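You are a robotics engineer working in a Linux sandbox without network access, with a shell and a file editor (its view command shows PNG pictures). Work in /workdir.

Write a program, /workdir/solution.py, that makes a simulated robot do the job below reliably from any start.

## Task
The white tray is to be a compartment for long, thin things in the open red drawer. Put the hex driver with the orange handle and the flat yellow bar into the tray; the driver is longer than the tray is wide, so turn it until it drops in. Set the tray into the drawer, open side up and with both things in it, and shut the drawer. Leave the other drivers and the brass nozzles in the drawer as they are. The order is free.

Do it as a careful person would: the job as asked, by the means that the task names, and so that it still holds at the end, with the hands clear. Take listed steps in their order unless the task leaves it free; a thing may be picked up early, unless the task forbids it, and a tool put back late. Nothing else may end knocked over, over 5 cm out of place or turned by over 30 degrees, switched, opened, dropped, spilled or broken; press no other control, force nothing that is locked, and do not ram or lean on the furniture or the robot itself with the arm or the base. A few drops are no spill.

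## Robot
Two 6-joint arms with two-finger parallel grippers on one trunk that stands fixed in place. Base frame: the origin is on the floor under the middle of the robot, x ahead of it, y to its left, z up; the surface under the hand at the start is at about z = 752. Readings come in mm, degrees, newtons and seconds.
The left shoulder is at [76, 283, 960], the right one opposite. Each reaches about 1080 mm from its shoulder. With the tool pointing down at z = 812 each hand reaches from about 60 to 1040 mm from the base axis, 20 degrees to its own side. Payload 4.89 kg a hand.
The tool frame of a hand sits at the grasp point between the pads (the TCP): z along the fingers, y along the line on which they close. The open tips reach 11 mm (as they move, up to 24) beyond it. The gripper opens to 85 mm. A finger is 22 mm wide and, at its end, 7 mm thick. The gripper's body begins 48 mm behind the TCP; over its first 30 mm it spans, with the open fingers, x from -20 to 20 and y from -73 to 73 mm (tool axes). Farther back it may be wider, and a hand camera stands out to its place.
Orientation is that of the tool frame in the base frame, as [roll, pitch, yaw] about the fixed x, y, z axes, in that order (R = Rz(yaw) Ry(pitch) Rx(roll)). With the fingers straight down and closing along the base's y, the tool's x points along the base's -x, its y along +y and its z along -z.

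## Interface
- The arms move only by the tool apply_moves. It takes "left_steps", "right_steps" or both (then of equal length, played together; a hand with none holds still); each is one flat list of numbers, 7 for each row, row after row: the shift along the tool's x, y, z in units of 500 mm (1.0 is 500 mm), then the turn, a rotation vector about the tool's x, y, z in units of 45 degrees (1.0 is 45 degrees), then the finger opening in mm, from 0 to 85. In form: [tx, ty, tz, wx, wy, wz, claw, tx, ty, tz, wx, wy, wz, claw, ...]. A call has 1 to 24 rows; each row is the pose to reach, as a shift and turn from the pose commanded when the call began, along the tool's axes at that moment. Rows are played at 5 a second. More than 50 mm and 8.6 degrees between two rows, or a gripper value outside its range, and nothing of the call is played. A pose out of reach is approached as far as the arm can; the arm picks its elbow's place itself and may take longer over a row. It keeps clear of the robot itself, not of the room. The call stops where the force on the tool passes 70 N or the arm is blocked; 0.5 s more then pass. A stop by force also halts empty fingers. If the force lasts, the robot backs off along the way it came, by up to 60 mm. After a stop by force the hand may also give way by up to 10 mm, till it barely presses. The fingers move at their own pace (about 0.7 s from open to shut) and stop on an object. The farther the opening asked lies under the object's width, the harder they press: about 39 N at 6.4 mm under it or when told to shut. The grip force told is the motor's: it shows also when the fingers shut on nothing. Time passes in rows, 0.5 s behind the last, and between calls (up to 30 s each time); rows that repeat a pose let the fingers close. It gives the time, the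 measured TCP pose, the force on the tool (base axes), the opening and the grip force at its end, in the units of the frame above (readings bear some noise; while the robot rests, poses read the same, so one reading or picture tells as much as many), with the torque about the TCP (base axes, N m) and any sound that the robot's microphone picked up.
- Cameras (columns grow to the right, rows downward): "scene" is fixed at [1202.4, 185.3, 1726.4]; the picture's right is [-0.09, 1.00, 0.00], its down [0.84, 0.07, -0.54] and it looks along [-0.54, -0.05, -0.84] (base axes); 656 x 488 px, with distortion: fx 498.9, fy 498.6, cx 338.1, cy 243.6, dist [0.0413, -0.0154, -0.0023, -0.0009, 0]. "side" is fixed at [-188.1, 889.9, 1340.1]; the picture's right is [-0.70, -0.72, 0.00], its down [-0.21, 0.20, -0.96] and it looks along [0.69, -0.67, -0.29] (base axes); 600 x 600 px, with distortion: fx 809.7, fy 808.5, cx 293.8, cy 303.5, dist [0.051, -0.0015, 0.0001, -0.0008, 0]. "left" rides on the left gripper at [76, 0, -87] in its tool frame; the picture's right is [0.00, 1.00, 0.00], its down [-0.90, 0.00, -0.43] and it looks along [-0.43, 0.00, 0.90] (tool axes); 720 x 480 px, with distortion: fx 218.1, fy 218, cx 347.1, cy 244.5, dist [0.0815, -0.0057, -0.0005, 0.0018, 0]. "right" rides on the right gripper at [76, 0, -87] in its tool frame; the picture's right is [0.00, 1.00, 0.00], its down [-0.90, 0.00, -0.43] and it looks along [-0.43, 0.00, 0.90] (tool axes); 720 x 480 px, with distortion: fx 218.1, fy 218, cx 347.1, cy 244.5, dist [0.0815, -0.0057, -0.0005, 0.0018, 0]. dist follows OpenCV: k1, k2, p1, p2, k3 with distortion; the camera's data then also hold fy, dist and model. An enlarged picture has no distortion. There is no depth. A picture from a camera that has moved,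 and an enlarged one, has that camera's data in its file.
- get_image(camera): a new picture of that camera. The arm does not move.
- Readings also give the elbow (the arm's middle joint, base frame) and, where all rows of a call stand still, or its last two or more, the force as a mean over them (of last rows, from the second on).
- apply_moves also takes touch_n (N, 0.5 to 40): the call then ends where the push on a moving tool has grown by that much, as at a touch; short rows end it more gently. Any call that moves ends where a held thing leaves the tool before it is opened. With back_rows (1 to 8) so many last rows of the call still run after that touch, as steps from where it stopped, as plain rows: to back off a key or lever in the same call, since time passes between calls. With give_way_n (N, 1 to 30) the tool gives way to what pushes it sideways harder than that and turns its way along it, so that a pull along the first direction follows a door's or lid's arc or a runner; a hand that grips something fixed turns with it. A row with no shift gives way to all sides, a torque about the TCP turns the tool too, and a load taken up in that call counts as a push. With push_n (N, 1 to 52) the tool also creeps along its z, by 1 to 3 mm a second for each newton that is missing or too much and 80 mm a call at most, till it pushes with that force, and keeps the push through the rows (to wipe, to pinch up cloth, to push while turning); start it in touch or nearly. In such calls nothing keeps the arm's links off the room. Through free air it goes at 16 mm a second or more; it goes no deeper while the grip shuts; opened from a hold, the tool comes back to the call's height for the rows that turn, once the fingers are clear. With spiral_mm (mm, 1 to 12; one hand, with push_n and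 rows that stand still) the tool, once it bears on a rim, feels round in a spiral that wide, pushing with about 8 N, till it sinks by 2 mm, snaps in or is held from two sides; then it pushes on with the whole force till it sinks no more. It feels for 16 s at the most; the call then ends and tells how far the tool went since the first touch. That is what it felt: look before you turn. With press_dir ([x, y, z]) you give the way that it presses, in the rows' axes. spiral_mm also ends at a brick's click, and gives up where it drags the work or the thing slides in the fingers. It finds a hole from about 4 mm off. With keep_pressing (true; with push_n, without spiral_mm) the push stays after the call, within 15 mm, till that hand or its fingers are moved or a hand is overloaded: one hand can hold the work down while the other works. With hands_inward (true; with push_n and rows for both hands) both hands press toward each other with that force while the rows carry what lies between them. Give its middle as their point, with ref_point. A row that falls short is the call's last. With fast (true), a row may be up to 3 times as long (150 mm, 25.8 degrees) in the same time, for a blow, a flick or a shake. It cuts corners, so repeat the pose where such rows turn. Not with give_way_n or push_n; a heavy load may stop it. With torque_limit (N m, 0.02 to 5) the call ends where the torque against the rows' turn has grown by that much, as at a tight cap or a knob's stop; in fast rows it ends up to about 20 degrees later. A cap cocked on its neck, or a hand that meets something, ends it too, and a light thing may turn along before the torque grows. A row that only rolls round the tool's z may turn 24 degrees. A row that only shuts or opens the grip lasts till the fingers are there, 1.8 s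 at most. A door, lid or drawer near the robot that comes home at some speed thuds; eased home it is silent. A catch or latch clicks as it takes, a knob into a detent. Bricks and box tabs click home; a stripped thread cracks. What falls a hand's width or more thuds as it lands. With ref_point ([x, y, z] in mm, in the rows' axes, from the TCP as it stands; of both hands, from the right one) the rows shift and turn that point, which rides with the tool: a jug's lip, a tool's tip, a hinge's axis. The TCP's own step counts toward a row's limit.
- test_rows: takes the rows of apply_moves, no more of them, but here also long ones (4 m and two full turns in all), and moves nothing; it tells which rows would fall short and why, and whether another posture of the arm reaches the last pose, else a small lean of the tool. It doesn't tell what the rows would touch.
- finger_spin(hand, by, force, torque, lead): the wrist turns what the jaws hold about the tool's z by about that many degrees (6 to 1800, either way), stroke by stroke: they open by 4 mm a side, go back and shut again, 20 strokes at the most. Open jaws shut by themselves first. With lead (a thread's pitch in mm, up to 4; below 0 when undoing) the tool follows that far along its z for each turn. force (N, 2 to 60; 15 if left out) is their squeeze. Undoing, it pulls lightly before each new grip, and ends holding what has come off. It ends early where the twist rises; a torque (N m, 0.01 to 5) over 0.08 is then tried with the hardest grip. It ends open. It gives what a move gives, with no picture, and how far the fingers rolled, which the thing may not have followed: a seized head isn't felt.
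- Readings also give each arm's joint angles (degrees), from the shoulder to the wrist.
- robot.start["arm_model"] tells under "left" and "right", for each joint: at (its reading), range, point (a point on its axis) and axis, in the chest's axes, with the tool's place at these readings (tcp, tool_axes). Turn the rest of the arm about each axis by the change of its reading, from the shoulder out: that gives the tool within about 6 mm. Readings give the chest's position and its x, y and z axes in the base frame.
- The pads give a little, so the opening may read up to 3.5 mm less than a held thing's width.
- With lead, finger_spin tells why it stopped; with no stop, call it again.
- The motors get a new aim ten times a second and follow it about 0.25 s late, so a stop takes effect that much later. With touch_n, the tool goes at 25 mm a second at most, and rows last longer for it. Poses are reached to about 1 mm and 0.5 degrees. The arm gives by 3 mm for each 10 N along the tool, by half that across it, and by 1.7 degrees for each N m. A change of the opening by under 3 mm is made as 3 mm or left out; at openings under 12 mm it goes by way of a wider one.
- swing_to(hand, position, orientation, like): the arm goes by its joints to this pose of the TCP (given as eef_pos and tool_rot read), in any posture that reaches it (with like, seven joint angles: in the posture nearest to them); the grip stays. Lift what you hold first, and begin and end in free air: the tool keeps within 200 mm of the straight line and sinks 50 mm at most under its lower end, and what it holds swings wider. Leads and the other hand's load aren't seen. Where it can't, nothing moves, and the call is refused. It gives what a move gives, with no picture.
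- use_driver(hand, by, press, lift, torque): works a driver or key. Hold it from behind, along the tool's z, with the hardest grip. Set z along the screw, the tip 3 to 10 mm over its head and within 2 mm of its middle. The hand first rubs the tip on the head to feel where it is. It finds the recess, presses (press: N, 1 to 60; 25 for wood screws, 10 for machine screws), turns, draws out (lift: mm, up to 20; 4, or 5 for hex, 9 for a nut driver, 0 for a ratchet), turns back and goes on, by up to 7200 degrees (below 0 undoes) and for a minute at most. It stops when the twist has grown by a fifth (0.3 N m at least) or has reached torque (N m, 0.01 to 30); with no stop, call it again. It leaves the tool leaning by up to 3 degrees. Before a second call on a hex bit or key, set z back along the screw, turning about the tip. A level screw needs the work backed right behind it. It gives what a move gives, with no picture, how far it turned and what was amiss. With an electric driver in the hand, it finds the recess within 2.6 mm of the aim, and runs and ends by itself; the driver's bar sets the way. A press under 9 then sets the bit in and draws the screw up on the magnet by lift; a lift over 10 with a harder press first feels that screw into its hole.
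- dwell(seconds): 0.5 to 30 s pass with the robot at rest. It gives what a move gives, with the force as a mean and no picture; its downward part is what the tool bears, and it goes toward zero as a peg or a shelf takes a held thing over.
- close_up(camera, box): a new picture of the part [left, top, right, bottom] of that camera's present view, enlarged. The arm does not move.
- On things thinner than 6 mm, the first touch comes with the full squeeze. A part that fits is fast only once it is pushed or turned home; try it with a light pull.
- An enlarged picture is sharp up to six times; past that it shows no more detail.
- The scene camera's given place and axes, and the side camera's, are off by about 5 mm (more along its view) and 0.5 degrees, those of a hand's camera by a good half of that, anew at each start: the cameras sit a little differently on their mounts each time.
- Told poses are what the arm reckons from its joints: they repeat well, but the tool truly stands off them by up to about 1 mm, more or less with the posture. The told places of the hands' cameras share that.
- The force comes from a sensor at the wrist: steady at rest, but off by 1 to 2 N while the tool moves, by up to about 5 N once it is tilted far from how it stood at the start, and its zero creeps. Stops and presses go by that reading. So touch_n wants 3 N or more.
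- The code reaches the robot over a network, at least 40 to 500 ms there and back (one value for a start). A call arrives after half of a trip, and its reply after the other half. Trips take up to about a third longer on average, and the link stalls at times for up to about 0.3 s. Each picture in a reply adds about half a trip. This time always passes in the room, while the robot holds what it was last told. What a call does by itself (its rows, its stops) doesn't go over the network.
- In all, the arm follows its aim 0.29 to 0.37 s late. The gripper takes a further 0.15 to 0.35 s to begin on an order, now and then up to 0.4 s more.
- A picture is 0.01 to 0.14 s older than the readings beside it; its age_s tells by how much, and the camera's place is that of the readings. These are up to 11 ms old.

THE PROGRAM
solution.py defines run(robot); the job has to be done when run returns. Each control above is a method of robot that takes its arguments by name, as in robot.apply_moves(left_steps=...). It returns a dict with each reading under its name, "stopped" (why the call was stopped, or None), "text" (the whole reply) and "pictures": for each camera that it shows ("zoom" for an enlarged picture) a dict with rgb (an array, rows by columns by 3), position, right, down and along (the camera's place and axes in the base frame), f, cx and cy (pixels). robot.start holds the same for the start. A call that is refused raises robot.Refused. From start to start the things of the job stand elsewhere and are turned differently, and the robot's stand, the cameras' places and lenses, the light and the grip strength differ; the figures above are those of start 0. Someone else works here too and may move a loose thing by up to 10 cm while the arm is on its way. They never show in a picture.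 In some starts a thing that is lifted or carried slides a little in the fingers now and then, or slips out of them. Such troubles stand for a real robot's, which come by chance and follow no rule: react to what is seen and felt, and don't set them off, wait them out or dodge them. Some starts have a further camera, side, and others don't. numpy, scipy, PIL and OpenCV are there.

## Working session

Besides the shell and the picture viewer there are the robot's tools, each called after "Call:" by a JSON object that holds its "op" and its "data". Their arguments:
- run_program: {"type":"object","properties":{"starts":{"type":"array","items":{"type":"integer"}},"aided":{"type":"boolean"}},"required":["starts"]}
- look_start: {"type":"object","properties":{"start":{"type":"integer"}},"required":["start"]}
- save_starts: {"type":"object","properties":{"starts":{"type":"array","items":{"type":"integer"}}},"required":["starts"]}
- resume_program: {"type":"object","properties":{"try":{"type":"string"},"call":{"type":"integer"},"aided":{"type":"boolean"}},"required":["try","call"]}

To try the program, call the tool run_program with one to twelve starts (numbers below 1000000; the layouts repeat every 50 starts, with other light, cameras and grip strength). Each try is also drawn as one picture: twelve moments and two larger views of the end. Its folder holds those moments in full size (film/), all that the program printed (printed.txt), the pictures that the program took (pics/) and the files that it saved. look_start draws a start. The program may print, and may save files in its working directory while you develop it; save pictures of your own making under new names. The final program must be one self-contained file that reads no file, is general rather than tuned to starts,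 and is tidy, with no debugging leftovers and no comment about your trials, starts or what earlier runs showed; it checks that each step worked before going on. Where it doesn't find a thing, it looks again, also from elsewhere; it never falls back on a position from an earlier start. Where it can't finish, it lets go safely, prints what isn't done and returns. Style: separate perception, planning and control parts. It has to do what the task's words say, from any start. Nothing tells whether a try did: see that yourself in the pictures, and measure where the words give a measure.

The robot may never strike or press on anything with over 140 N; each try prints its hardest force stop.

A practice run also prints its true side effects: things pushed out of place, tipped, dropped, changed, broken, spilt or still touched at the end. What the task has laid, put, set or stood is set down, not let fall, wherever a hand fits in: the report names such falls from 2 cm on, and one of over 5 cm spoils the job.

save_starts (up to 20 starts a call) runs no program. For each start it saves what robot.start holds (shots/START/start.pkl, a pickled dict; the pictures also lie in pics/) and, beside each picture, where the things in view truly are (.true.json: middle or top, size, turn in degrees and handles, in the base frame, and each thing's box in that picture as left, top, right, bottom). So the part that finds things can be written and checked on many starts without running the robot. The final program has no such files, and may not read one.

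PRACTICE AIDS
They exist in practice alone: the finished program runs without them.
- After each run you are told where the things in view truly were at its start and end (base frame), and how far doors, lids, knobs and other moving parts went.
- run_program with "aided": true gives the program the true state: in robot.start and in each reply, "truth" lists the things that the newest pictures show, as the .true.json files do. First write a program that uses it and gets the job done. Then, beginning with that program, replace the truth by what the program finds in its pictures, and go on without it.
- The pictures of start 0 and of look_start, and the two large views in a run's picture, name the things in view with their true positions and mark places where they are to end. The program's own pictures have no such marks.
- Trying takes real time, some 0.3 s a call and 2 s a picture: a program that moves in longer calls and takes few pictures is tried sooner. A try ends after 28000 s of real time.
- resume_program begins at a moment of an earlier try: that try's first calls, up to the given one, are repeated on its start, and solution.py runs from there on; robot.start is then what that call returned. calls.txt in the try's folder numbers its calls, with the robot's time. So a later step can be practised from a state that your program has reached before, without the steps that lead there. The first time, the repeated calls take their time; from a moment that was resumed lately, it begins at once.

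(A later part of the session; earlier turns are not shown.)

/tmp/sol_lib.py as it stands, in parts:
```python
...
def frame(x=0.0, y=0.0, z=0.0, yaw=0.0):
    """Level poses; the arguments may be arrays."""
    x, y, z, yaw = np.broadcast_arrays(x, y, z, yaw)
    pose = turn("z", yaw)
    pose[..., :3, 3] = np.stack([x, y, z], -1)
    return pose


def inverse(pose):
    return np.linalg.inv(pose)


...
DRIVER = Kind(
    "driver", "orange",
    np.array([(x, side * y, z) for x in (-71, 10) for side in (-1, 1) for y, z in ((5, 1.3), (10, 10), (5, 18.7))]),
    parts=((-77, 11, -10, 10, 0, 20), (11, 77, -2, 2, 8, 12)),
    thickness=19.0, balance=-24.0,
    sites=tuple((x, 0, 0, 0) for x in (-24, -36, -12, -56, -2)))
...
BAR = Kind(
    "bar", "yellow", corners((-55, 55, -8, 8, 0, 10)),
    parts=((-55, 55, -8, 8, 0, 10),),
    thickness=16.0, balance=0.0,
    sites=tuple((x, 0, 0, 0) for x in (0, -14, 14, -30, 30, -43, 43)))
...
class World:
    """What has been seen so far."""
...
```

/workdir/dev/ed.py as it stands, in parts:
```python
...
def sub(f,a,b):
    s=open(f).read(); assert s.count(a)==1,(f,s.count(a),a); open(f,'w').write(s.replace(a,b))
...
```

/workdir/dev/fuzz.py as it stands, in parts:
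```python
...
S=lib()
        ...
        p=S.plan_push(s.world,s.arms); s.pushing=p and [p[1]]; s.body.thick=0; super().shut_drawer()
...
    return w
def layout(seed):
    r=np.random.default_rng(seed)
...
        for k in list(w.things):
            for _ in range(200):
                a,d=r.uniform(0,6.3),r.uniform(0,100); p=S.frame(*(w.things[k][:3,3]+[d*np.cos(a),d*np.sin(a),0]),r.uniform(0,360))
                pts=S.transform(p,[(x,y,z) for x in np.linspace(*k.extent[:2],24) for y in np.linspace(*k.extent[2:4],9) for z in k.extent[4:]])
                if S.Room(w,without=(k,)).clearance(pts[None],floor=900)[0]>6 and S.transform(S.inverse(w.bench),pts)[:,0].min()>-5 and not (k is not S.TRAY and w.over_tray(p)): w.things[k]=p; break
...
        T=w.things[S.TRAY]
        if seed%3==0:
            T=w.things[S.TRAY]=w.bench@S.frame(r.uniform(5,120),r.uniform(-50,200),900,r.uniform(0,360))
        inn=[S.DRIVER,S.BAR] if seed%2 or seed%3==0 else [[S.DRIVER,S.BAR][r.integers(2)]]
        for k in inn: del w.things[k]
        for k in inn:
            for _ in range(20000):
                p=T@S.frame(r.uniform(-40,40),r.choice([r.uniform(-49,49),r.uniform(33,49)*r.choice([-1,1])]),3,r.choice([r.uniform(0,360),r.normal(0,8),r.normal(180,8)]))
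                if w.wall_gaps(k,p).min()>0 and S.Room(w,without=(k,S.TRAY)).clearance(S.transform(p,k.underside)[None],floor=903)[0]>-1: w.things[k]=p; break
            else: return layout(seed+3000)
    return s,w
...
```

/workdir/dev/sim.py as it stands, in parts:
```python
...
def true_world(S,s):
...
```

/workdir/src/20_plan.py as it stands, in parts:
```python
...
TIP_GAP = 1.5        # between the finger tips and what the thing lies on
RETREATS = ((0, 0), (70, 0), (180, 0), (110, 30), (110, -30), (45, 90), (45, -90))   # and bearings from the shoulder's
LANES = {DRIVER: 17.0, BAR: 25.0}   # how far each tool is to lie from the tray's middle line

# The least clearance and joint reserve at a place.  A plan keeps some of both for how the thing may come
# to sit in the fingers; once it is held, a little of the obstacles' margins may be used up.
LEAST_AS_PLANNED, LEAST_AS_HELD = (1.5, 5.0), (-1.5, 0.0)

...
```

```bash
cd /workdir; cat src/10_see.py
```

```text
# ======================================================================================
# Perception: pictures
# ======================================================================================

CLOSE_RANGE = 300.0   # from nearer than this, one picture tells a thing's height and tilt


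def ramp(values, low, high):
    return np.clip((values - low) / (high - low), 0, 1)


def colour_maps(rgb):
    """For each colour, how much of it every pixel shows, from 0 to 1."""
    rgb = cv2.GaussianBlur(np.float32(rgb), (0, 0), 0.7)
    hue = cv2.cvtColor(rgb, cv2.COLOR_RGB2HSV)[..., 0]
    high, low = rgb.max(2), rgb.min(2)
    red, green, blue = np.moveaxis(rgb / (high[..., None] + 12), -1, 0)
    vivid, warmth = (high - low) / (high + 12), red - blue

    def hues(first, last):
        return ramp(np.abs(wrap(hue - (first + last) / 2)), (last - first) / 2 + 2, (last - first) / 2 - 2)

    yellow = ramp(np.minimum(red, green) - blue - np.abs(red - green), 0.19, 0.40)
    woody = hues(16, 70) * ramp(vivid, 0.6, 0.5) * ramp(high, 70, 100) * ramp(yellow, 0.6, 0.3)
    samples = warmth[(woody > 0.5) & (warmth > 0.11)]
    wood_warmth = np.median(samples) if samples.size > 0.03 * warmth.size else 0.25
    warm = ramp(warmth, 0.15 * wood_warmth, 0.8 * wood_warmth)
    return {"orange": hues(17, 46) * ramp(vivid, 0.40, 0.68),
            "yellow": yellow,
            "red": hues(-20, 18) * ramp(vivid, 0.40, 0.70),
            "vivid": ramp(vivid, 0.25, 0.50) * ramp(high, 25, 45),
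            "wood": woody * warm,
            "grey": (1 - warm) * ramp(vivid, 0.35, 0.2) * ramp(high, 60, 90),
            "white": low / 255,
            "dark": 1 - high / 255}


class Camera:
    """Where a picture was taken from, and its lens."""

    def __init__(self, picture):
        self.pose = frame(*picture["position"])
        axes = np.transpose([picture["right"], picture["down"], picture["along"]])
        self.pose[:3, :3] = Rotation.from_matrix(axes).as_matrix()
        self.focal = np.array([picture["f"], picture.get("fy", picture["f"])])
        self.centre = np.array([picture["cx"], picture["cy"]])
        self.distortion = picture.get("dist", (0.0,) * 5)
        self.size = np.array(picture["rgb"].shape[1::-1])

    @property
    def position(self):
        return self.pose[:3, 3]

    def project(self, points):
        """Pixels; those of points far off to the side or behind lie well outside the picture."""
        x, y, depth = np.moveaxis((points - self.position) @ self.pose[:3, :3], -1, 0)
        depth = np.maximum(depth, np.hypot(x, y) / 2.4 + 1e-6)
        x, y = x / depth, y / depth
        (k1, k2, p1, p2, k3), square = self.distortion, x * x + y * y
        gain = 1 + square * (k1 + square * (k2 + square * k3))
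        return self.centre + self.focal * np.stack([x * gain + 2 * p1 * x * y + p2 * (square + 2 * x * x),
                                                    y * gain + 2 * p2 * x * y + p1 * (square + 2 * y * y)], -1)

    def grain(self, points):
        """The mm that a pixel spans at each point."""
        return np.abs((points - self.position) @ self.pose[:3, 2]) / self.focal[0]

    def box_around(self, points):
        """The part of the picture, of the picture's own shape, that holds the points."""
        pixels = np.clip(self.project(points), 0, self.size)
        half = self.size / 2 * np.clip(np.max(np.ptp(pixels, axis=0) / self.size), 0.2, 1.0)
        middle = np.clip((pixels.min(0) + pixels.max(0)) / 2, half, self.size - half)
        return [int(value) for value in (*(middle - half), *(middle + half))]


class View(Camera):
    """A picture with its camera, and the spheres of the robot that may stand in its way."""

    def __init__(self, picture):
        super().__init__(picture)
        self.maps = colour_maps(picture["rgb"])
        self.spheres = ()

    def sample(self, colour, pixels):
        values = cv2.remap(self.maps[colour], np.float32(pixels).reshape(-1, *pixels.shape[-2:]), None,
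                           cv2.INTER_LINEAR, borderMode=cv2.BORDER_REPLICATE)
        return values.reshape(pixels.shape[:-1])

    def shown(self, colour, points):
        return self.sample(colour, self.project(points))

    def sees(self, points, boxes=()):
        """Whether points are in the picture, and not behind the robot or one of the boxes."""
        pixels = self.project(points)
        seen = np.all((pixels > 2) & (pixels < self.size - 3), -1)
        rays = np.float32(points[seen] - self.position)
        lengths = np.linalg.norm(rays, axis=1)
        free = np.ones(len(rays), bool)
        for centre, radius in self.spheres:
            centre = np.float32(centre - self.position)
            if centre @ centre > (radius + 12) ** 2:
                along = rays @ centre / lengths
                nearest = np.clip(along, 0, lengths)
                free &= centre @ centre - nearest * (2 * along - nearest) > (radius + 1.5) ** 2
        for pose, box in boxes:
            origin = transform(inverse(pose), [self.position])[0]
            local = rays @ np.float32(pose[:3, :3]) + 1e-6
            first, second = (np.float32(np.subtract(box[side::2], origin)) / local for side in (0, 1))
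            enter, leave = np.minimum(first, second).max(1), np.maximum(first, second).min(1)
            free &= np.maximum(enter, 0) >= np.minimum(leave, 1 - 3 / lengths)
        seen[seen] = free
        return seen


def screens(world, without=(), margin=0.0):
    """The boxes that may hide something from a camera."""
    boxes = [(world.bench, grown(box, 4)) for box in PRINTER] + [(world.bench, (*BENCH_SLAB[:5], BENCH_TOP - 12))]
    boxes += [(world.drawer, box) for box in (DRAWER_FRONT, *DRAWER_BOX[:3])]
    boxes += [(pose, box) for kind, pose in world.things.items() if kind not in without
              for box in kind.parts if box != TRAY.parts[0]]
    return [(pose, grown(box, margin)) for pose, box in boxes]


# ======================================================================================
# Perception: fitting edges
# ======================================================================================

@dataclass
class Edges:
    """Points on the edges of a convex part, in its frame.  They show as the end of a colour
    or, with `ridge`, as a bright line of that width."""
    points: np.ndarray
    tangents: np.ndarray
    faces: np.ndarray     # the normals of the two faces that meet there
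    middles: np.ndarray   # a point inside the part
    colour: str
    ridge: float = 0.0
    swell: float = 1.0    # how far off the true edges the colour may end, all round

    @classmethod
    def of_hulls(cls, colour, *outlines, spacing=3.0):
        rows = []
        for outline in outlines:
            hull = ConvexHull(outline)
            for face, other in zip(np.repeat(range(len(hull.simplices)), 3), hull.neighbors.ravel()):
                normals = hull.equations[[face, other], :3]
                if face < other and normals[0] @ normals[1] < 0.999:
                    a, b = outline[np.intersect1d(hull.simplices[face], hull.simplices[other])]
                    length = np.linalg.norm(b - a)
                    shares = np.linspace(0, 1, int(np.clip(length / spacing, 5, 40)) + 2)[1:-1]
                    rows += [(a + (b - a) * share, (b - a) / length, normals, outline.mean(0)) for share in shares]
        return cls(*(np.array(column) for column in zip(*rows)), colour)

    def part(self, keep):
        return replace(self, points=self.points[keep], tangents=self.tangents[keep], faces=self.faces[keep],
                       middles=self.middles[keep])


def rim_edges():
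    """The tray's rim, which still shows where the ground is as grey as the tray."""
    edges = Edges.of_hulls("white", corners(grown(TRAY.extent, -TRAY.thickness / 2)) + [0, 0, TRAY.thickness / 2])
    return replace(edges.part(edges.points[:, 2] > TRAY.extent[5] - 0.1), ridge=TRAY.thickness, swell=0.01)


def handle_edges():
    """The driver's handle; the black cap covers its rear face."""
    edges = Edges.of_hulls(DRIVER.colour, DRIVER.outline)
    edges.faces[edges.faces[..., 0] < -0.99] = 0
    return edges


def front_edges():
    """The part of the drawer's front that stands above its box; outside, the red goes on."""
    edges = Edges.of_hulls(FRONT.colour, FRONT.outline)
    return edges.part(np.any(edges.points[:, ::2] > FRONT.outline.min(0)[::2] + [15, 0.1], 1))


def bar_edges():
    """The whole bar; its top alone, for where its sides lie in deep shade; and the bar on its side."""
    length, width, height = BAR.extent[1::2]
    top = (-length, length, -width, width, height - 2, height)
    on_side = (-length, length, -height / 2, height / 2, 0, 2 * width)
    return [Edges.of_hulls(BAR.colour, corners(box)) for box in (BAR.extent, top, on_side)]


EDGES = {TRAY: [Edges.of_hulls(TRAY.colour, TRAY.outline), rim_edges()], DRIVER: [handle_edges()],
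         BAR: bar_edges(), FRONT: [front_edges()]}


@dataclass
class Sighting:
    pose: np.ndarray
    score: float = 0.0       # the share of the edges in sight that lie where they should
    share: float = 0.0       # the share of its outline that is in sight
    spread: float = np.inf   # how unsure its place is


def outline_in_sight(view, edges, pose, boxes):
    """The edges that bound the thing in this view and are not hidden, and their share."""
    points = transform(pose, edges.points)
    facing = np.einsum("nfi,ni->nf", edges.faces @ pose[:3, :3].T, view.position - points) > 0
    bounding = (facing[:, 0] != facing[:, 1]) | bool(edges.ridge)
    seen = bounding & view.sees(points, boxes)
    return edges.part(seen), seen.sum() / max(bounding.sum(), 1)


def find_edges(view, edges, pose, reach, swell=0.0):
    """For each edge point: the normal in the picture, how many pixels along it the edge
    was found (NaN if not), and the mm that a pixel spans there."""
    points = transform(pose, edges.points)
    pixels, grain = view.project(points), view.grain(points)
    along = view.project(points + edges.tangents @ pose[:3, :3].T) - pixels
    normals = along[:, ::-1] * [1, -1] / (np.linalg.norm(along, axis=1, keepdims=True) + 1e-9)
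    inward = view.project(points + 0.1 * (transform(pose, edges.middles) - points)) - pixels
    normals *= -np.sign(np.sum(normals * inward, 1))[:, None]
    pixels += normals * (swell / grain)[:, None]
    shares = np.linspace(-1, 1, 41)
    span = np.maximum(reach / grain, 3.0)[:, None]

    def profile(lead):
        return view.sample(edges.colour, pixels[:, None] + (shares * span + lead)[..., None] * normals[:, None])

    if edges.ridge:
        half = (edges.ridge / 2 / grain)[:, None]
        middle = (profile(-half / 2) + profile(half / 2)) / 2
        response = 4 * np.sqrt(np.maximum(middle - profile(-half - 2), 0) * np.maximum(middle - profile(half + 2), 0))
    else:
        step = np.maximum(span / 16, 1.3)
        response = profile(-step) - profile(step)
    best = np.argmax(response * np.exp(-0.7 * shares ** 2), 1)
    peak = response[np.arange(len(best)), best]
    weights = np.maximum(response - 0.6 * peak[:, None], 0) * (np.abs(np.arange(len(shares)) - best[:, None]) <= 7)
    offsets = span[:, 0] * (weights @ shares) / (weights.sum(1) + 1e-9)
    return normals, np.where(peak > 0.16, offsets, np.nan), grain


def nudged(pose, change):
    """The pose after a shift (mm) and a turn (degrees) in its own frame."""
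    step = frame(*change[:3])
    step[:3, :3] = Rotation.from_rotvec(change[3:], degrees=True).as_matrix()
    return pose @ step


def fit_edges(view, edges, guess, leeway, boxes=(), farthest=12.0):
    """Move a pose until its edges lie on those of the picture.  `leeway` tells how far
    it may be expected to shift and turn along each of its own axes."""
    free = np.flatnonzero(leeway)
    axes, values = np.eye(6)[free], np.zeros(len(free) + 1)   # the last is the swell
    stiffness = np.diag(np.append(np.take(leeway, free), edges.swell) ** -2.0)
    for reach in (farthest, *np.geomspace(farthest, 2.5, 6), 2.5):
        change = values[:-1] @ axes
        pose = nudged(guess, change)
        outline, share = outline_in_sight(view, edges, pose, boxes)
        if len(outline.points) < 12:
            return Sighting(guess)
        normals, offsets, grain = find_edges(view, outline, pose, reach, values[-1])
        found = np.isfinite(offsets)
        if found.sum() < 10:
            return Sighting(guess)
        points, normals, offsets, grain = (column[found] for column in (outline.points, normals, offsets, grain))
        pixels = view.project(transform(pose, points))
        shifted = [view.project(transform(nudged(guess, change + 0.1 * axis), points)) for axis in axes]
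        slopes = np.column_stack([*np.sum((shifted - pixels) * normals, 2) / 0.1, 1 / grain])
        noise, step = np.hypot(1.0, 0.7 / grain), np.zeros(len(values))
        for tolerance in np.geomspace(reach, max(reach / 5, 0.6), 5):
            misses = (offsets - slopes @ step) / np.hypot(0.8, tolerance / grain)
            weighted = slopes.T / (noise * (1 + misses ** 2)) ** 2
            information = weighted @ slopes + stiffness
            step = np.linalg.solve(information, weighted @ offsets - stiffness @ values)
        values += step
    level = np.flatnonzero(free < 2)
    spread = np.linalg.eigvalsh(information[np.ix_(level, level)]).min() ** -0.5
    score = np.sum(np.abs(misses) < 1.5) / len(found) * (abs(values[-1]) < 1.5 + np.median(grain))
    return Sighting(nudged(guess, values[:-1] @ axes), score, share, spread)


def track(view, choices, guess, boxes, leeway=(15, 15, 0, 0, 0, 10), farthest=12.0):
    """The fit of one of the sets of edges near a pose, the first unless another is clearly
    better; None if the thing is not clearly there."""
    best = None
    for edges in choices:
        seen = fit_edges(view, edges, guess, leeway, boxes, farthest)
        if seen.spread < 2 and seen.score > (0.6 if best is None else best.score + 0.08):
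            best = seen
    return best


def camera_shift(view, tool, opening):
    """How far a hand's camera truly sits from its told place, in the tool's frame, judged
    by where it sees the open fingers; None if they do not show clearly."""
    half, tip = opening / 2, float(tip_reach(opening))
    pads = [corners((-FINGER_HALF_WIDTH, FINGER_HALF_WIDTH, side * half, side * (half + FINGER_TIP), tip - 28, tip))
            for side in (-1, 1)]
    edges = Edges.of_hulls("dark", *pads, spacing=1.5)
    inner = (np.abs(edges.points[:, 1]) < half + 0.1) | (edges.points[:, 2] > tip - 0.1)
    edges = replace(edges.part(inner), swell=0.01)
    fits = [fit_edges(view, edges, tool @ frame(x), (9, 9, 9, 0, 0, 0)) for x in (0, -6, 6)]
    seen = max(fits, key=lambda seen: seen.score)
    return -(inverse(tool) @ seen.pose)[:3, 3] if seen.score > 0.8 else None


def driver_way(view, pose, boxes):
    """Above 0 if the driver's black cap and its shaft show at the ends where the pose has
    them, and below 0 if they show the other way round."""
    cap = np.stack(grid((-72, -75, -78), (-5, 0, 5), (9, 16)), 1)
    shaft = np.stack(grid(np.arange(24, 71, 5), np.arange(-9, 10), (9.5,)), 1).reshape(10, -1, 3)
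    evidence = []
    for way in (pose, pose @ OTHER_WAY):
        points = transform(way, cap)
        dark = np.quantile(view.shown("dark", points), 0.8) if view.sees(points, boxes).mean() > 0.7 else 0.4
        points = transform(way, shaft)
        rows = view.sees(points, boxes).all(1)
        steel = 0.15
        if rows.sum() > 2:
            across = np.median((2 * view.shown("dark", points) + view.shown("grey", points))[rows], 0)
            steel = min(across[4:-4].max() - across[[0, -1]].max(), 0.4)
        evidence.append(dark + steel)
    return evidence[0] - evidence[1]


def in_line_of_sight(view, kind, seen, pose):
    """The pose, shifted level so that the thing's middle shows in the view where it does at `seen`."""
    former, middle = (transform(way, kind.outline).mean(0) for way in (seen, pose))
    ray = view.position - former
    return frame(*former - middle + ray * (middle[2] - former[2]) / ray[2]) @ pose


def see_propped(view, world, kind, guess, boxes):
    """The fit of a tool that lies on the tray's rim or across another thing; None if it does not."""
    floor, fits = world.ground_under(guess)[2], []
    for height in (0, 11, 22):
        seen = Sighting(in_line_of_sight(view, kind, guess, levelled(guess, floor + height)))
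        for _ in range(3):
            rest = world.resting(kind, seen.pose)
            seen = rest[2, 3] > floor + TRAY_FLOOR + 2 and track(
                view, EDGES[kind], in_line_of_sight(view, kind, seen.pose, rest), boxes, (15, 15, 2, 8, 2, 10))
            if not seen:
                break
        else:
            fits.append(seen)
    return max(fits, key=lambda seen: seen.score, default=None)


def settle(view, world, kind, guess, known_way=True):
    """Fit a thing that lies about near a pose.  It is taken to lie flat unless it clearly does not."""
    boxes = screens(world, without=(kind,))
    floor = world.ground_under(guess)[2]
    near = np.linalg.norm(guess[:3, 3] - view.position) < CLOSE_RANGE
    loose = np.multiply((15, 15, 6, 4 * (kind is TRAY), 6, 10), (1, 1, near, near, near, 1))
    seen = track(view, EDGES[kind], guess, boxes, loose)
    if not seen and kind is not TRAY:
        seen = see_propped(view, world, kind, guess, boxes)
    if seen and kind is DRIVER and driver_way(view, seen.pose, boxes) < (-0.25 if known_way else 0):
        seen = track(view, EDGES[kind], seen.pose @ OTHER_WAY, boxes, loose)
    if not seen:
        return None
    floor += TRAY_FLOOR * (kind is not TRAY and world.over_tray(seen.pose))
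    raised = seen.pose[2, 3] > floor + (2 if tilt_of(seen.pose) > 2.8 else 7)
    flat = track(view, EDGES[kind], levelled(seen.pose, floor), boxes, farthest=8.0)
    if kind is TRAY:
        askew = seen if raised or seen.score < 0.75 else None
    elif raised or min(seen.score, seen.share) < 0.75 or world.meets_wall(kind, seen.pose):
        askew = see_propped(view, world, kind, seen.pose, boxes)
    else:
        askew = None
    if askew and (not flat or world.meets_wall(kind, flat.pose) or askew.score > flat.score + 0.12
                  or askew.score > flat.score - 0.05 and askew.share > flat.share + 0.25):
        return askew
    return flat or replace(seen, pose=levelled(seen.pose, floor))


def see_in_hand(view, kind, guess):
    """The pose of a thing that hangs from the fingers; None if it is not clearly there.
    It can slide and turn between the pads, but hardly in any other way."""
    fits = [track(view, EDGES[kind], guess @ frame(x), (), (12, 1.5, 4, 0, 6, 1.5)) for x in (0, -16, 16)]
    seen = max(filter(None, fits), key=lambda seen: seen.score * seen.share, default=None)
    return None if seen is None else seen.pose


# ======================================================================================
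# Perception: searching
# ======================================================================================

class Patch:
    """A level grid of points, on which a picture is laid out as if seen from above."""

    def __init__(self, pose, area, z, cell=2.5):
        self.pose, self.cell = pose @ frame(area[0], area[2], z), cell
        x, y = np.meshgrid(np.arange(0, area[1] - area[0], cell), np.arange(0, area[3] - area[2], cell))
        self.points = transform(self.pose, np.stack([x, y, 0 * x], -1))

    def in_sight(self, view, boxes):
        coarse = view.sees(self.points[::2, ::2], boxes)
        return coarse.repeat(2, 0).repeat(2, 1)[:self.points.shape[0], :self.points.shape[1]]

    def place(self, column, row, yaw):
        return self.pose @ frame(column * self.cell, row * self.cell, 0, yaw)

    def blobs(self, mask, narrowest, floor):
        """The pose, half length and half width of each blob in a mask, without thin lines."""
        mask = cv2.morphologyEx(np.uint8(mask), cv2.MORPH_OPEN, np.ones((round(narrowest / self.cell),) * 2, np.uint8))
        for contour in cv2.findContours(mask, cv2.RETR_EXTERNAL, cv2.CHAIN_APPROX_SIMPLE)[0]:
            middle, sides, yaw = cv2.minAreaRect(contour)
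            pose = levelled(self.place(*middle, yaw + 90 * (sides[0] < sides[1])), floor)
            yield pose, (max(sides) + 1) * self.cell / 2, (min(sides) + 1) * self.cell / 2


def stencil(half_size, yaw, cell, ridge):
    """Weights that answer with 1 to a turned rectangle of +1 among -1, or to its border."""
    count = int((np.hypot(*half_size) + 20) / cell)
    x, y = np.meshgrid(*[np.arange(-count, count + 1) * cell] * 2)
    depth = (half_size - np.abs(transform(turn("z", -yaw), np.stack([x, y, 0 * x], -1))[..., :2])).min(-1)
    weights = (1 - (depth / 4) ** 2) * np.exp(-depth ** 2 / 32) if ridge else depth * np.exp(-depth ** 2 / 110)
    return np.float32(weights / np.where(weights > 0, 2 * weights[weights > 0].sum(), -2 * weights[weights < 0].sum()))


def rough_poses(patch, evidence, kind, yaws, ridge=False, count=3):
    """The few places on the patch where the evidence looks most like the thing's outline."""
    low, high = kind.outline.min(0)[:2], kind.outline.max(0)[:2]
    stencils = [stencil((high - low - ridge * kind.thickness) / 2, yaw, patch.cell, ridge) for yaw in yaws]
    answers = np.array([cv2.filter2D(np.float32(evidence), -1, weights, borderType=cv2.BORDER_CONSTANT)
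                        for weights in stencils])
    best, poses = answers.max(0), []
    while len(poses) < count and best.max() > (0.08 if ridge else 0.2):
        row, column = np.unravel_index(np.argmax(best), best.shape)
        poses.append(patch.place(column, row, yaws[np.argmax(answers[:, row, column])]) @ frame(*-(low + high) / 2))
        cv2.circle(best, (int(column), int(row)), int(25 / patch.cell), 0.0, -1)
    return poses


def search(view, world, kind):
    """Find a thing anywhere on the bench or in the drawer; None if the view does not show it."""
    sightings, grounds = [], [(world.bench, WORK_AREA, BENCH_TOP), (world.drawer, DRAWER_INSIDE, DRAWER_FLOOR)]
    if kind is not TRAY and TRAY in world.things and world.on_bench(TRAY):   # it may jut out over the edge
        grounds.append((levelled(world.things[TRAY], 0), TRAY.extent[:4], BENCH_TOP))
    for pose, area, floor in grounds:
        ridge = kind is TRAY and floor == DRAWER_FLOOR
        patch = Patch(pose, grown(area, 20), floor + kind.extent[5] * (1.0 if ridge else 0.55), 1.5 if ridge else 2.5)
        shown = view.shown("white" if ridge else kind.colour, patch.points)
        if ridge:
            shown = ramp(cv2.morphologyEx(shown, cv2.MORPH_TOPHAT, np.ones((5, 5), np.uint8)), 0.02, 0.12)
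        evidence = (2 * shown - 1) * patch.in_sight(view, screens(world, without=(kind,)))
        for guess in rough_poses(patch, evidence, kind, np.arange(0, 180, 3 if ridge else 6), ridge):
            if floor == DRAWER_FLOOR or (inverse(world.bench) @ guess)[0, 3] > -15 or world.over_tray(guess):
                sightings.append(settle(view, world, kind, levelled(guess, floor), known_way=False))
    return max((seen for seen in sightings if seen and min(seen.score, seen.share) > 0.7),
               key=lambda seen: seen.score * seen.share, default=None)


def find_drawer(views):
    """The pose of the open drawer before the robot, from its red front with the pale inside
    behind it; None if no view shows it."""
    def near_and_open(pose):
        points = transform(pose, np.stack(grid((45, 90, 135), np.arange(-200, 201, 25), DRAWER_BOX[0][5]), 1)[None])
        pale = np.concatenate([view.shown("grey", points)[view.sees(points)] for view in views])
        return np.hypot(*pose[:2, 3]) < 620 and len(pale) > 20 and pale.mean() > 0.6

    patch = Patch(frame(), (-200, 760, -800, 800), DRAWER_FRONT[5], 4.0)
    seen = np.array([patch.in_sight(view, ()) for view in views])
    red = np.array([2 * view.shown("red", patch.points) - 1 for view in views])
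    fronts = rough_poses(patch, np.sum(red * seen, 0) / seen.sum(0).clip(1), FRONT, np.arange(0, 180, 3), count=40)
    guesses = [levelled(front, 0) @ way for front in fronts for way in (frame(), frame(FRONT.thickness, yaw=180))]
    for guess in itertools.islice(filter(near_and_open, guesses), 3):
        fits = [track(view, EDGES[FRONT], guess, (), farthest=28.0) for view in views]
        fits = [(fit.pose, np.hypot(fit.spread, (distance(view.pose, guess @ frame(z=BENCH_TOP)) / CLOSE_RANGE) ** 2))
                for fit, view in zip(fits, views) if fit]
        if fits:
            changes = [(*pose[:2, 3], 0, yaw_of(pose)) for pose in inverse(guess) @ [pose for pose, _ in fits]]
            return guess @ frame(*np.average(changes, 0, [doubt ** -2 for _, doubt in fits]))
    return None


def find_bench(views, drawer):
    """The bench's pose, from where its wood begins above the drawer; None if no view shows it."""
    x, y = np.meshgrid(np.arange(30.0, 440), np.arange(-200, 201, 20))
    total = np.zeros(x.shape[1])
    for view in views:
        behind = transform(inverse(drawer), [view.position])[0, 0] > x
        points = transform(drawer, np.stack([x, y, np.where(behind, BENCH_TOP, BENCH_SLAB[4])], -1))
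        step = cv2.filter2D(view.shown("wood", points), -1, np.float32([np.sign(np.arange(-12, 13)) / 12]))
        answer = np.mean(step * view.sees(points), 0)
        total += answer / view.grain(points).mean() * (answer.max() > 0.3)
    return drawer @ frame(x[0, np.argmax(total)]) if total.max() > 0 else None


def apart_from_things(patch, world):
    """Where on the patch none of the job's things lies."""
    apart = np.ones(patch.points.shape[:2], bool)
    for kind, pose in world.things.items():
        apart &= ~inside(transform(inverse(pose), patch.points), grown(kind.extent, 14))
    return apart


def bare_bench(view, patch):
    """Where on the patch the view shows wood, or glare that fades into wood."""
    wood, white = view.shown("wood", patch.points) > 0.25, view.shown("white", patch.points)
    smooth = cv2.morphologyEx(white, cv2.MORPH_GRADIENT, np.ones((3, 3), np.uint8)) < 0.06
    regions = cv2.connectedComponents(np.uint8(smooth), connectivity=4)[1]
    woody = np.bincount(regions.ravel(), wood.ravel()) > 0.15 * np.bincount(regions.ravel())
    return wood | (woody[regions] & smooth & (white > 0.6))


def find_clutter(views, world):
    """Boxes around whatever else lies on the bench: where no view shows it bare."""
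    patch = Patch(world.bench, np.add(WORK_AREA, (12, 0, 0, 0)), BENCH_TOP + 6)
    boxes = screens(world, margin=4.0)
    seen = np.array([patch.in_sight(view, boxes) for view in views])
    bare = np.array([bare_bench(view, patch) for view in views])
    taken = seen.any(0) & ~(seen & bare).any(0) & apart_from_things(patch, world)
    return [(pose, (-length, length, -width, width, 0, CLUTTER_HEIGHT))
            for pose, length, width in patch.blobs(taken, 14, BENCH_TOP)]


def find_contents(view, world):
    """Boxes around the other drivers and the nozzles in the drawer."""
    patch = Patch(world.drawer, DRAWER_INSIDE, DRAWER_FLOOR + 10, 1.5)
    boxes = screens(world, margin=5.0)
    taken = (view.shown("vivid", patch.points) > 0.5) & patch.in_sight(view, boxes) & apart_from_things(patch, world)
    contents = []
    for pose, length, width in patch.blobs(taken, 4.5, DRAWER_FLOOR):
        if length > 30:
            pose = pose @ frame(-DRIVER.outline[:, 0].mean())
            contents.append((pose if driver_way(view, pose, boxes) > 0 else pose @ OTHER_WAY, DRIVER.extent))
        else:
            contents.append((pose, (-length, length, -width, width, 0, 22)))
    return contents
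```

```bash
cd /workdir/dev; cat fuzz.py; cat sim.py; cat ed.py; cat t47.py
```

```text
import sys, time, pickle, traceback, numpy as np
from sim import lib, true_world, desc
S=lib()
np.set_printoptions(suppress=True,precision=0,linewidth=200)
NOISE=1.0
class Body(S.Body):
    def __init__(s,st,arms):
        s.opening={h:85. for h in S.HANDS}; s.reading=st; s.p={h:S.Body.pose(s,h) for h in S.HANDS}; s.g=dict(s.opening); s.arms=arms; s.thick=0; s.rows=0; s.low=99; s.job=None
    def pose(s,h): return s.p[h]
    def gap(s,h): return s.g[h]
    def play(s,h,poses,**o):
        poses=np.asarray(poses); s.rows+=len(poses)+3
        w=s.job.world
        if s.job.pushing and 'touch_n' in o:
            x=(S.inverse(w.drawer)@poses)[:,0,3]-s.job.pushing[0][0,3]
            if x.max()>w.drawer_gap(): s.p[h]=poses[np.argmax(x>w.drawer_gap())]; return 'touch'
        elif 'touch_n' in o and s.job.floor is not None and poses[-1][2,3]<s.job.floor:
            p=poses[-1].copy(); p[2,3]=s.job.floor; s.p[h]=p; return 'touch'
        if s.arms[h].solve(poses)[0].min()<-6: s.job.log.append('   !! out of reach')
        s.p[h]=poses[-1]; s.g[h]=s.opening[h] or s.thick
class Job(S.Job):
    def __init__(s,st,w):
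        s.arms={h:S.Arm(st,h) for h in S.HANDS}; s.body=Body(st,s.arms); s.body.job=s
        class E: mounts={h:S.inverse(s.body.pose(h))@S.Camera(st['pictures'][h]).pose for h in S.HANDS}
        s.eyes=E; s.world=w; s.last_seen={}; s.looks=[]; s.shut=False; s.surveyed=True; s.log=[]; s.pushing=None; s.floor=None; s.moves=0
        s.look_at(S.transform(w.drawer,[(150,0,812)])[0],440); s.survey_bench()
    def survey_bench(s):
        for x,y in s.OVERVIEWS: s.look_at(S.transform(s.world.bench,[(x,y,900)])[0],400)
        if s.looks: raise S.Stuck('no move')
    def inspect(s,hand,kinds,view=None):
        for k in kinds:
            p=s.world.things[k]; e=np.clip(RNG.normal(0,1,3),-2,2)*[.7,.7,.3]*NOISE
            q=p@S.frame(e[0],e[1],0,e[2])
            if k is S.TRAY: s.world.shift(k,q)
            elif not s.world.within_tray(k) or s.world.wall_gaps(k,q).min()>min(0,s.world.wall_gaps(k,p).min()): s.world.things[k]=q
    def forget(s,k): pass
    def check_hold(s,g,held,also=()):
        if g.balanced: held=S.inverse(S.nudged(np.eye(4),NOISE*np.clip(RNG.normal(0,1,6),-2,2)*[1,.6,.7,0,.3,.2]))@g.held
        s.world=S.moved(s.world,g.kind,s.body.pose(g.hand)@S.inverse(held)); return held,None
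    def approach(s,g):
        s.body.thick=0 if g.pins else g.kind.thickness; s.floor=None; s.moves+=1; s.riding=S.riders(s.world,g.kind); s.log.append('   '+desc(S,g)); super().approach(g)
    def draw_out(s,m):
        s.floor=m.grasp.pick_pose(s.world)[2,3]; super().draw_out(m); s.log[-1]+=f" -> pin {(S.inverse(s.world.bench)@m.spots[0][0])[:2,3]}"
    def lower(s,h,k,goal,slack):
        s.floor=goal[2,3]; return super().lower(h,k,goal,slack)
    def deliver(s,m):
        super().deliver(m); w=s.world; k=m.grasp.kind
        if m.goal=='bench':
            pts=S.transform(w.things[k],[(x,y,z+.5) for x in np.linspace(*k.extent[:2],40) for y in np.linspace(*k.extent[2:4],20) for z in k.extent[4:]])
            if S.Room(w,without=s.riding).clearance(pts[None],floor=900)[0]<0: s.log.append('   !! overlap')
        s.log[-1]+=f" -> {m.goal} {(S.inverse(s.world.bench)@s.world.things[m.grasp.kind])[:2,3]}"
    def shut_drawer(s):
        p=S.plan_push(s.world,s.arms); s.pushing=p and [p[1]]; s.body.thick=0; super().shut_drawer()
def layout(seed):
    s=seed%30; w=true_world(S,s); r=np.random.default_rng(seed)
    if seed>=30:
        for k in list(w.things):
            for _ in range(200):
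                a,d=r.uniform(0,6.3),r.uniform(0,100); p=S.frame(*(w.things[k][:3,3]+[d*np.cos(a),d*np.sin(a),0]),r.uniform(0,360))
                pts=S.transform(p,[(x,y,z) for x in np.linspace(*k.extent[:2],24) for y in np.linspace(*k.extent[2:4],9) for z in k.extent[4:]])
                if S.Room(w,without=(k,)).clearance(pts[None],floor=900)[0]>6 and S.transform(S.inverse(w.bench),pts)[:,0].min()>-5 and not (k is not S.TRAY and w.over_tray(p)): w.things[k]=p; break
    if seed>=10000:
        T=w.things[S.TRAY]
        if seed%3==0:
            T=w.things[S.TRAY]=w.bench@S.frame(r.uniform(5,120),r.uniform(-50,200),900,r.uniform(0,360))
        inn=[S.DRIVER,S.BAR] if seed%2 or seed%3==0 else [[S.DRIVER,S.BAR][r.integers(2)]]
        for k in inn: del w.things[k]
        for k in inn:
            for _ in range(20000):
                p=T@S.frame(r.uniform(-40,40),r.choice([r.uniform(-49,49),r.uniform(33,49)*r.choice([-1,1])]),3,r.choice([r.uniform(0,360),r.normal(0,8),r.normal(180,8)]))
                if w.wall_gaps(k,p).min()>0 and S.Room(w,without=(k,S.TRAY)).clearance(S.transform(p,k.underside)[None],floor=903)[0]>-1: w.things[k]=p; break
            else: return layout(seed+3000)
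    return s,w
def one(seed,verbose=False):
    global RNG; RNG=np.random.default_rng(seed+7)
    s,w=layout(seed); st=pickle.load(open(f'/workdir/shots/{s}/start.pkl','rb'))
    head=f"{seed} bench {w.bench[:2,3]} "+' '.join(f"{k.name} {(S.inverse(w.bench)@p)[:2,3]} {S.yaw_of(p):.0f}" for k,p in w.things.items())+' load '+' '.join(f"{k.name} {p[:2,3]} {S.yaw_of(p):.0f}" for k,p in w.load().items())
    t=time.process_time(); log=[]; S.print=lambda *a: log.append('   '+' '.join(a)); ok=False; j=None
    try:
        j=Job(st,w); j.log=log; j.run(); [j.park(h) for h in S.HANDS]; ok=True
    except (S.Stuck,S.Setback) as e: log.append('   FAIL '+str(e))
    except Exception: log.append(traceback.format_exc())
    t=time.process_time()-t
    odd=not ok or any('Setback' in l or '!!' in l for l in log) or t>25 or j.moves>6
    if odd or verbose: print(head,'OK' if ok else 'FAILED',f'cpu {t:.0f}\n'+'\n'.join(list(dict.fromkeys(log))[:12]),flush=True)
    return ok,t,j.moves if j else 0
if __name__=='__main__':
    a=sys.argv[1:]; v='-v' in a; a=[x for x in a if x!='-v']
    seeds=sum([list(range(*map(int,x.split(':')))) if ':' in x else [int(x)] for x in a],[])
    R=np.array([one(x,v) for x in seeds]); print('ok',int(R[:,0].sum()),'of',len(R),'cpu',R[:,1].mean().round(1),'moves',np.bincount(R[:,2].astype(int)))
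import sys,time,pickle,glob
import numpy as np
from util import truth, offset
def lib(parts=None):
    import types
    m=types.ModuleType('sol'); sys.modules['sol']=m
    src=''.join(open(f).read() for f in sorted(glob.glob('/workdir/src/[0-9]*.py')) if parts is None or f.split('/')[-1][0] in parts)
    open('/tmp/sol_lib.py','w').write(src)
    exec(compile(src,'/tmp/sol_lib.py','exec'),m.__dict__); return m
def true_world(S,s):
    w=S.World(); F=S.frame
    t=[t for t in truth(s) if t['name'].startswith('inside')][0]
    O=F(*t['top'][:2],0,t['yaw']+90)@F(-594,-17)
    w.bench=O@F(676,17); w.drawer=O@F(378,17)
    for t in truth(s):
        if t['name']=='sorting tray': k=S.TRAY
        elif t['name']=='test bar': k=S.BAR
        elif t['name']=='hex driver' and t['centre'][2]>900: k=S.DRIVER
        else: continue
        w.things[k]=F(*t['centre'][:2],900,t['yaw'])
    w.clutter=[(O@F(x,y,900,a),(-l,l,-b,b,0,30)) for x,y,a,l,b in ((1036,310,0,18,18),(1106,370,25,18,18),(1176,280,50,18,18),(1140,120,30,27,12),(1040,525,0,42,72))]
    w.contents=[(O@F(548,y,752),(-9,9,-9,9,0,22)) for y in (-193,-157,-103,-64,-10)]+[(O@F(456,137,752,-78),(-77,77,-11,11,0,22)),(O@F(647,132,752,-77),(-77,77,-11,11,0,22))]
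    return w
def desc(S,g):
    z=g.tool[:3,2]
    return f"{g.hand} {g.kind.name} tilt {np.degrees(np.arccos(-z[2])):.0f} skew {S.angle_between(g.tool,g.held):.0f} cant {np.degrees(np.arcsin(g.tool[2,1])):.0f} at {(g.tool@S.frame(z=24))[:2,3].round(0)} open {g.opening:.0f} bal {int(g.balanced)} cost {g.cost:.0f}"
def play(S,w,arms,verbose=True):
    log=[]
    for it in range(8):
        if not w.on_bench(S.TRAY) and not w.loose_tools(): return True,log
        t=time.time(); m=S.plan_move(w,arms); dt=time.time()-t
        if not m: log.append('   NO MOVE'); return False,log
        g=m.grasp; arm=arms[g.hand]
        now=S.frame(z=g.lift_height())@g.pick_pose(w)
        place,c=S.best_place(w,arm,g.kind,g.held,m.goals(w),now)
        home=w.bench@S.frame(-150,200*arm.side,1150)@S.TOOL_DOWN
        p0=S.plan_path(S.Room(w),arm,home,g.hover_pose(w),g.opening)
        p=S.plan_carry(w,arm,g,g.held,now,place)
        log.append(f"   {desc(S,g)} -> {m.goal} {place[:2,3].round(0)} yaw {S.yaw_of(place):.0f} c {c:.0f} paths {None if p0 is None else len(p0)} {None if p is None else len(p)} t {dt:.1f}")
        if p is None or p0 is None: return False,log
        w=S.moved(w,g.kind,place)
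    return False,log
if __name__=='__main__':
    S=lib('02')
    for s in map(int,sys.argv[1:]):
        st=pickle.load(open(f'/workdir/shots/{s}/start.pkl','rb'))
        arms={h:S.Arm(st,h) for h in S.HANDS}
        if s==0:
            for h in arms:
                a=arms[h]; print(a.base,a.offsets.round(1),a.upper,a.fore,a.wrist,a.tool)
        ok,log=play(S,true_world(S,s),arms); print(s,ok); print('\n'.join(log),flush=True)
H,P,L,C,J=['/workdir/src/'+f for f in ('00_head.py','10_see.py','20_plan.py','30_control.py','40_job.py')]
def sub(f,a,b):
    s=open(f).read(); assert s.count(a)==1,(f,s.count(a),a); open(f,'w').write(s.replace(a,b))
def between(f,a,b,new):
    s=open(f).read(); assert s.count(a)==1,(f,s.count(a),a); i=s.index(a); j=s.index(b,i+len(a)) if b else len(s); open(f,'w').write(s[:i]+new+s[j:])
from sim import *
import glob
S=lib(); np.set_printoptions(suppress=True,precision=1)
class R: pass
for s in map(int,sys.argv[1:]) if sys.argv[1:] else range(50):
    r=R(); r.start=pickle.load(open(f'/workdir/shots/{s}/start.pkl','rb')); j=S.Job(r); views=j.eyes.all_views(); t=time.time()
    w=true_world(S,s); d=S.find_drawer(views); t=time.time()-t; b=None if d is None else S.find_bench(views,d)
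    def pale(pose):
        points=S.transform(pose,np.stack(S.grid((45,90,135),np.arange(-200,201,25),853),1)[None]); return round(float(np.concatenate([v.shown('grey',points)[v.sees(points)] for v in views]).mean()),2)
    singles=[S.find_drawer([v]) for v in views]
    print(s,None if d is None else ((d-w.drawer)[:2,3],round(float(S.yaw_of(d)-S.yaw_of(w.drawer)),1)),None if b is None else (b-w.bench)[:2,3],f'{t:.1f}s',(lambda x:None if x is None else int(S.distance(x,w.drawer)))(S.find_drawer(views[:3])),['-' if x is None else int(S.distance(x,w.drawer)+S.angle_between(x,w.drawer)) for x in singles])
```

```bash
cd /workdir/dev; export PYTHONPATH=.:$PYTHONPATH
cat > /tmp/e1.py <<'E'
from ed import *
sub(L,"""RETREATS = ((0, 0), (70, 0), (180, 0), (110, 30), (110, -30), (45, 90), (45, -90))   # and bearings from the shoulder's
LANES = {DRIVER: 17.0, BAR: 25.0}   # how far each tool is to lie from the tray's middle line
""","""LANES = {DRIVER: 17.0, BAR: 25.0}   # how far each tool is to lie from the tray's middle line

# Way points near the ends of a path: how far off they lie, and at what angle to the line to the shoulder.
RETREATS = ((0, 0), (70, 0), (180, 0), (110, 30), (110, -30), (45, 90), (45, -90))
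""")
s=open('fuzz.py').read()
s=s.replace("""def layout(seed):
    s=seed%30; w=true_world(S,s); r=np.random.default_rng(seed)
    if seed>=30:
""","""def turned(seed,r):
    '''20000..: layout 43 itself with shuffled things; 30000..: any layout's things, seen from a synthetic turned stand'''
    w=true_world(S,43)
    if seed>=30000:
        o=true_world(S,int(r.integers(50))) if seed%2 else true_world(S,43)
        a=r.choice([-45,45,-30,30,-20,20]) if seed>=40000 else r.choice([-45,45])
        base=S.frame(-526+r.uniform(-40,20),283*np.sin(np.radians(a))/.707+r.uniform(-40,40),0,-a)
        M=S.inverse(base)@S.inverse(o.bench)
        w=S.World(M@o.bench,M@o.drawer,{k:M@p for k,p in o.things.items()},[(M@p,b) for p,b in o.clutter],[(M@p,b) for p,b in o.contents])
    return w
def layout(seed):
    r=np.random.default_rng(seed)
    if seed>=20000: s,w=43,turned(seed,r)
    elif seed<50: s,w=seed,true_world(S,seed)
    else: s=seed%30 if seed<1000 or seed>=10000 else seed%50; w=true_world(S,s)
    if seed>=50:
""").replace("    if seed>=10000:\n        T=w","    if 10000<=seed<20000:\n        T=w")
open('fuzz.py','w').write(s)
E
python /tmp/e1.py; python fuzz.py -v 43 20000:20006
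```

```text
43 bench [572. 172.] driver [ 81. 202.] -124 bar [526. -96.] 148 tray [202.  71.] -161 load  OK cpu 7
   left driver tilt 0 skew 0 cant 0 at [-24.   0.] open 37 bal 1 cost 0 -> tray [195.  56.]
   left bar tilt 24 skew 0 cant 0 at [10.  0.] open 25 bal 1 cost 43 -> tray [215.  94.]
   left tray tilt 0 skew 0 cant 0 at [ 0. 58.] open 21 bal 1 cost 7 -> drawer [-121.  103.]
20000 bench [572. 172.] driver [ 76. 179.] 145 bar [ 598. -126.] 12 tray [209.  61.] -4 load  OK cpu 7
   left driver tilt 0 skew 0 cant 0 at [-24.   0.] open 37 bal 1 cost 0 -> tray [197.  50.]
   left bar tilt 35 skew 0 cant 0 at [5. 0.] open 25 bal 1 cost 45 -> tray [226.  78.]
   left tray tilt 0 skew 0 cant 0 at [  0. -58.] open 21 bal 1 cost 8 -> drawer [-121.  103.]
20001 bench [572. 172.] driver [ 67. 257.] 121 bar [438. -65.] -119 tray [121.  69.] 3 load  OK cpu 9
   left bar tilt 26 skew 12 cant 9 at [3. 1.] open 42 bal 0 cost 69 -> bench [360. -30.]
   left driver tilt 0 skew 0 cant 0 at [-24.   0.] open 37 bal 1 cost 0 -> tray [109.  57.]
   left bar tilt 12 skew 0 cant 0 at [ 2. -0.] open 34 bal 1 cost 23 -> tray [138.  86.]
   left tray tilt 0 skew 0 cant 0 at [  0. -58.] open 21 bal 1 cost 9 -> drawer [-121.  103.]
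20002 bench [572. 172.] driver [ 80. 200.] -78 bar [581. -75.] -81 tray [241.  79.] -95 load  OK cpu 8
   left driver tilt 0 skew 0 cant 0 at [-24.   0.] open 37 bal 1 cost 0 -> tray [229.  91.]
   left bar tilt 55 skew 24 cant 0 at [7. 3.] open 59 bal 1 cost 64 -> tray [257.  59.]
   left tray tilt 0 skew 0 cant 0 at [  0. -58.] open 21 bal 1 cost 10 -> drawer [-131.  127.]
20003 bench [572. 172.] driver [ 88. 242.] -49 bar [ 588. -114.] -115 tray [198.  47.] -3 load  FAILED cpu 29
   left driver tilt 0 skew 0 cant 0 at [-24.   0.] open 37 bal 1 cost 0 -> tray [212.  58.]
   FAIL no move
20004 bench [572. 172.] driver [ 29. 214.] 147 bar [624. -77.] 1 tray [129.  48.] 69 load  OK cpu 7
   left driver tilt 0 skew 0 cant 0 at [-24.   0.] open 37 bal 1 cost 0 -> tray [136.  32.]
   left bar tilt 35 skew 0 cant 0 at [5. 0.] open 34 bal 1 cost 18 -> tray [120.  70.]
   left tray tilt 0 skew 0 cant 0 at [  0. -58.] open 21 bal 1 cost 9 -> drawer [-121.  103.]
20005 bench [572. 172.] driver [ 80. 231.] -31 bar [573. -95.] -1 tray [221.  33.] 35 load  OK cpu 8
   left driver tilt 0 skew 0 cant 0 at [-24.   0.] open 37 bal 1 cost 0 -> tray [218.  16.]
   left bar tilt 45 skew 12 cant 0 at [ 6. -1.] open 43 bal 1 cost 50 -> tray [226.  57.]
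   left tray tilt 0 skew 0 cant 0 at [  0. -58.] open 21 bal 1 cost 10 -> drawer [-121.  103.]
ok 6 of 7 cpu 10.7 moves [0 1 0 5 1]
```

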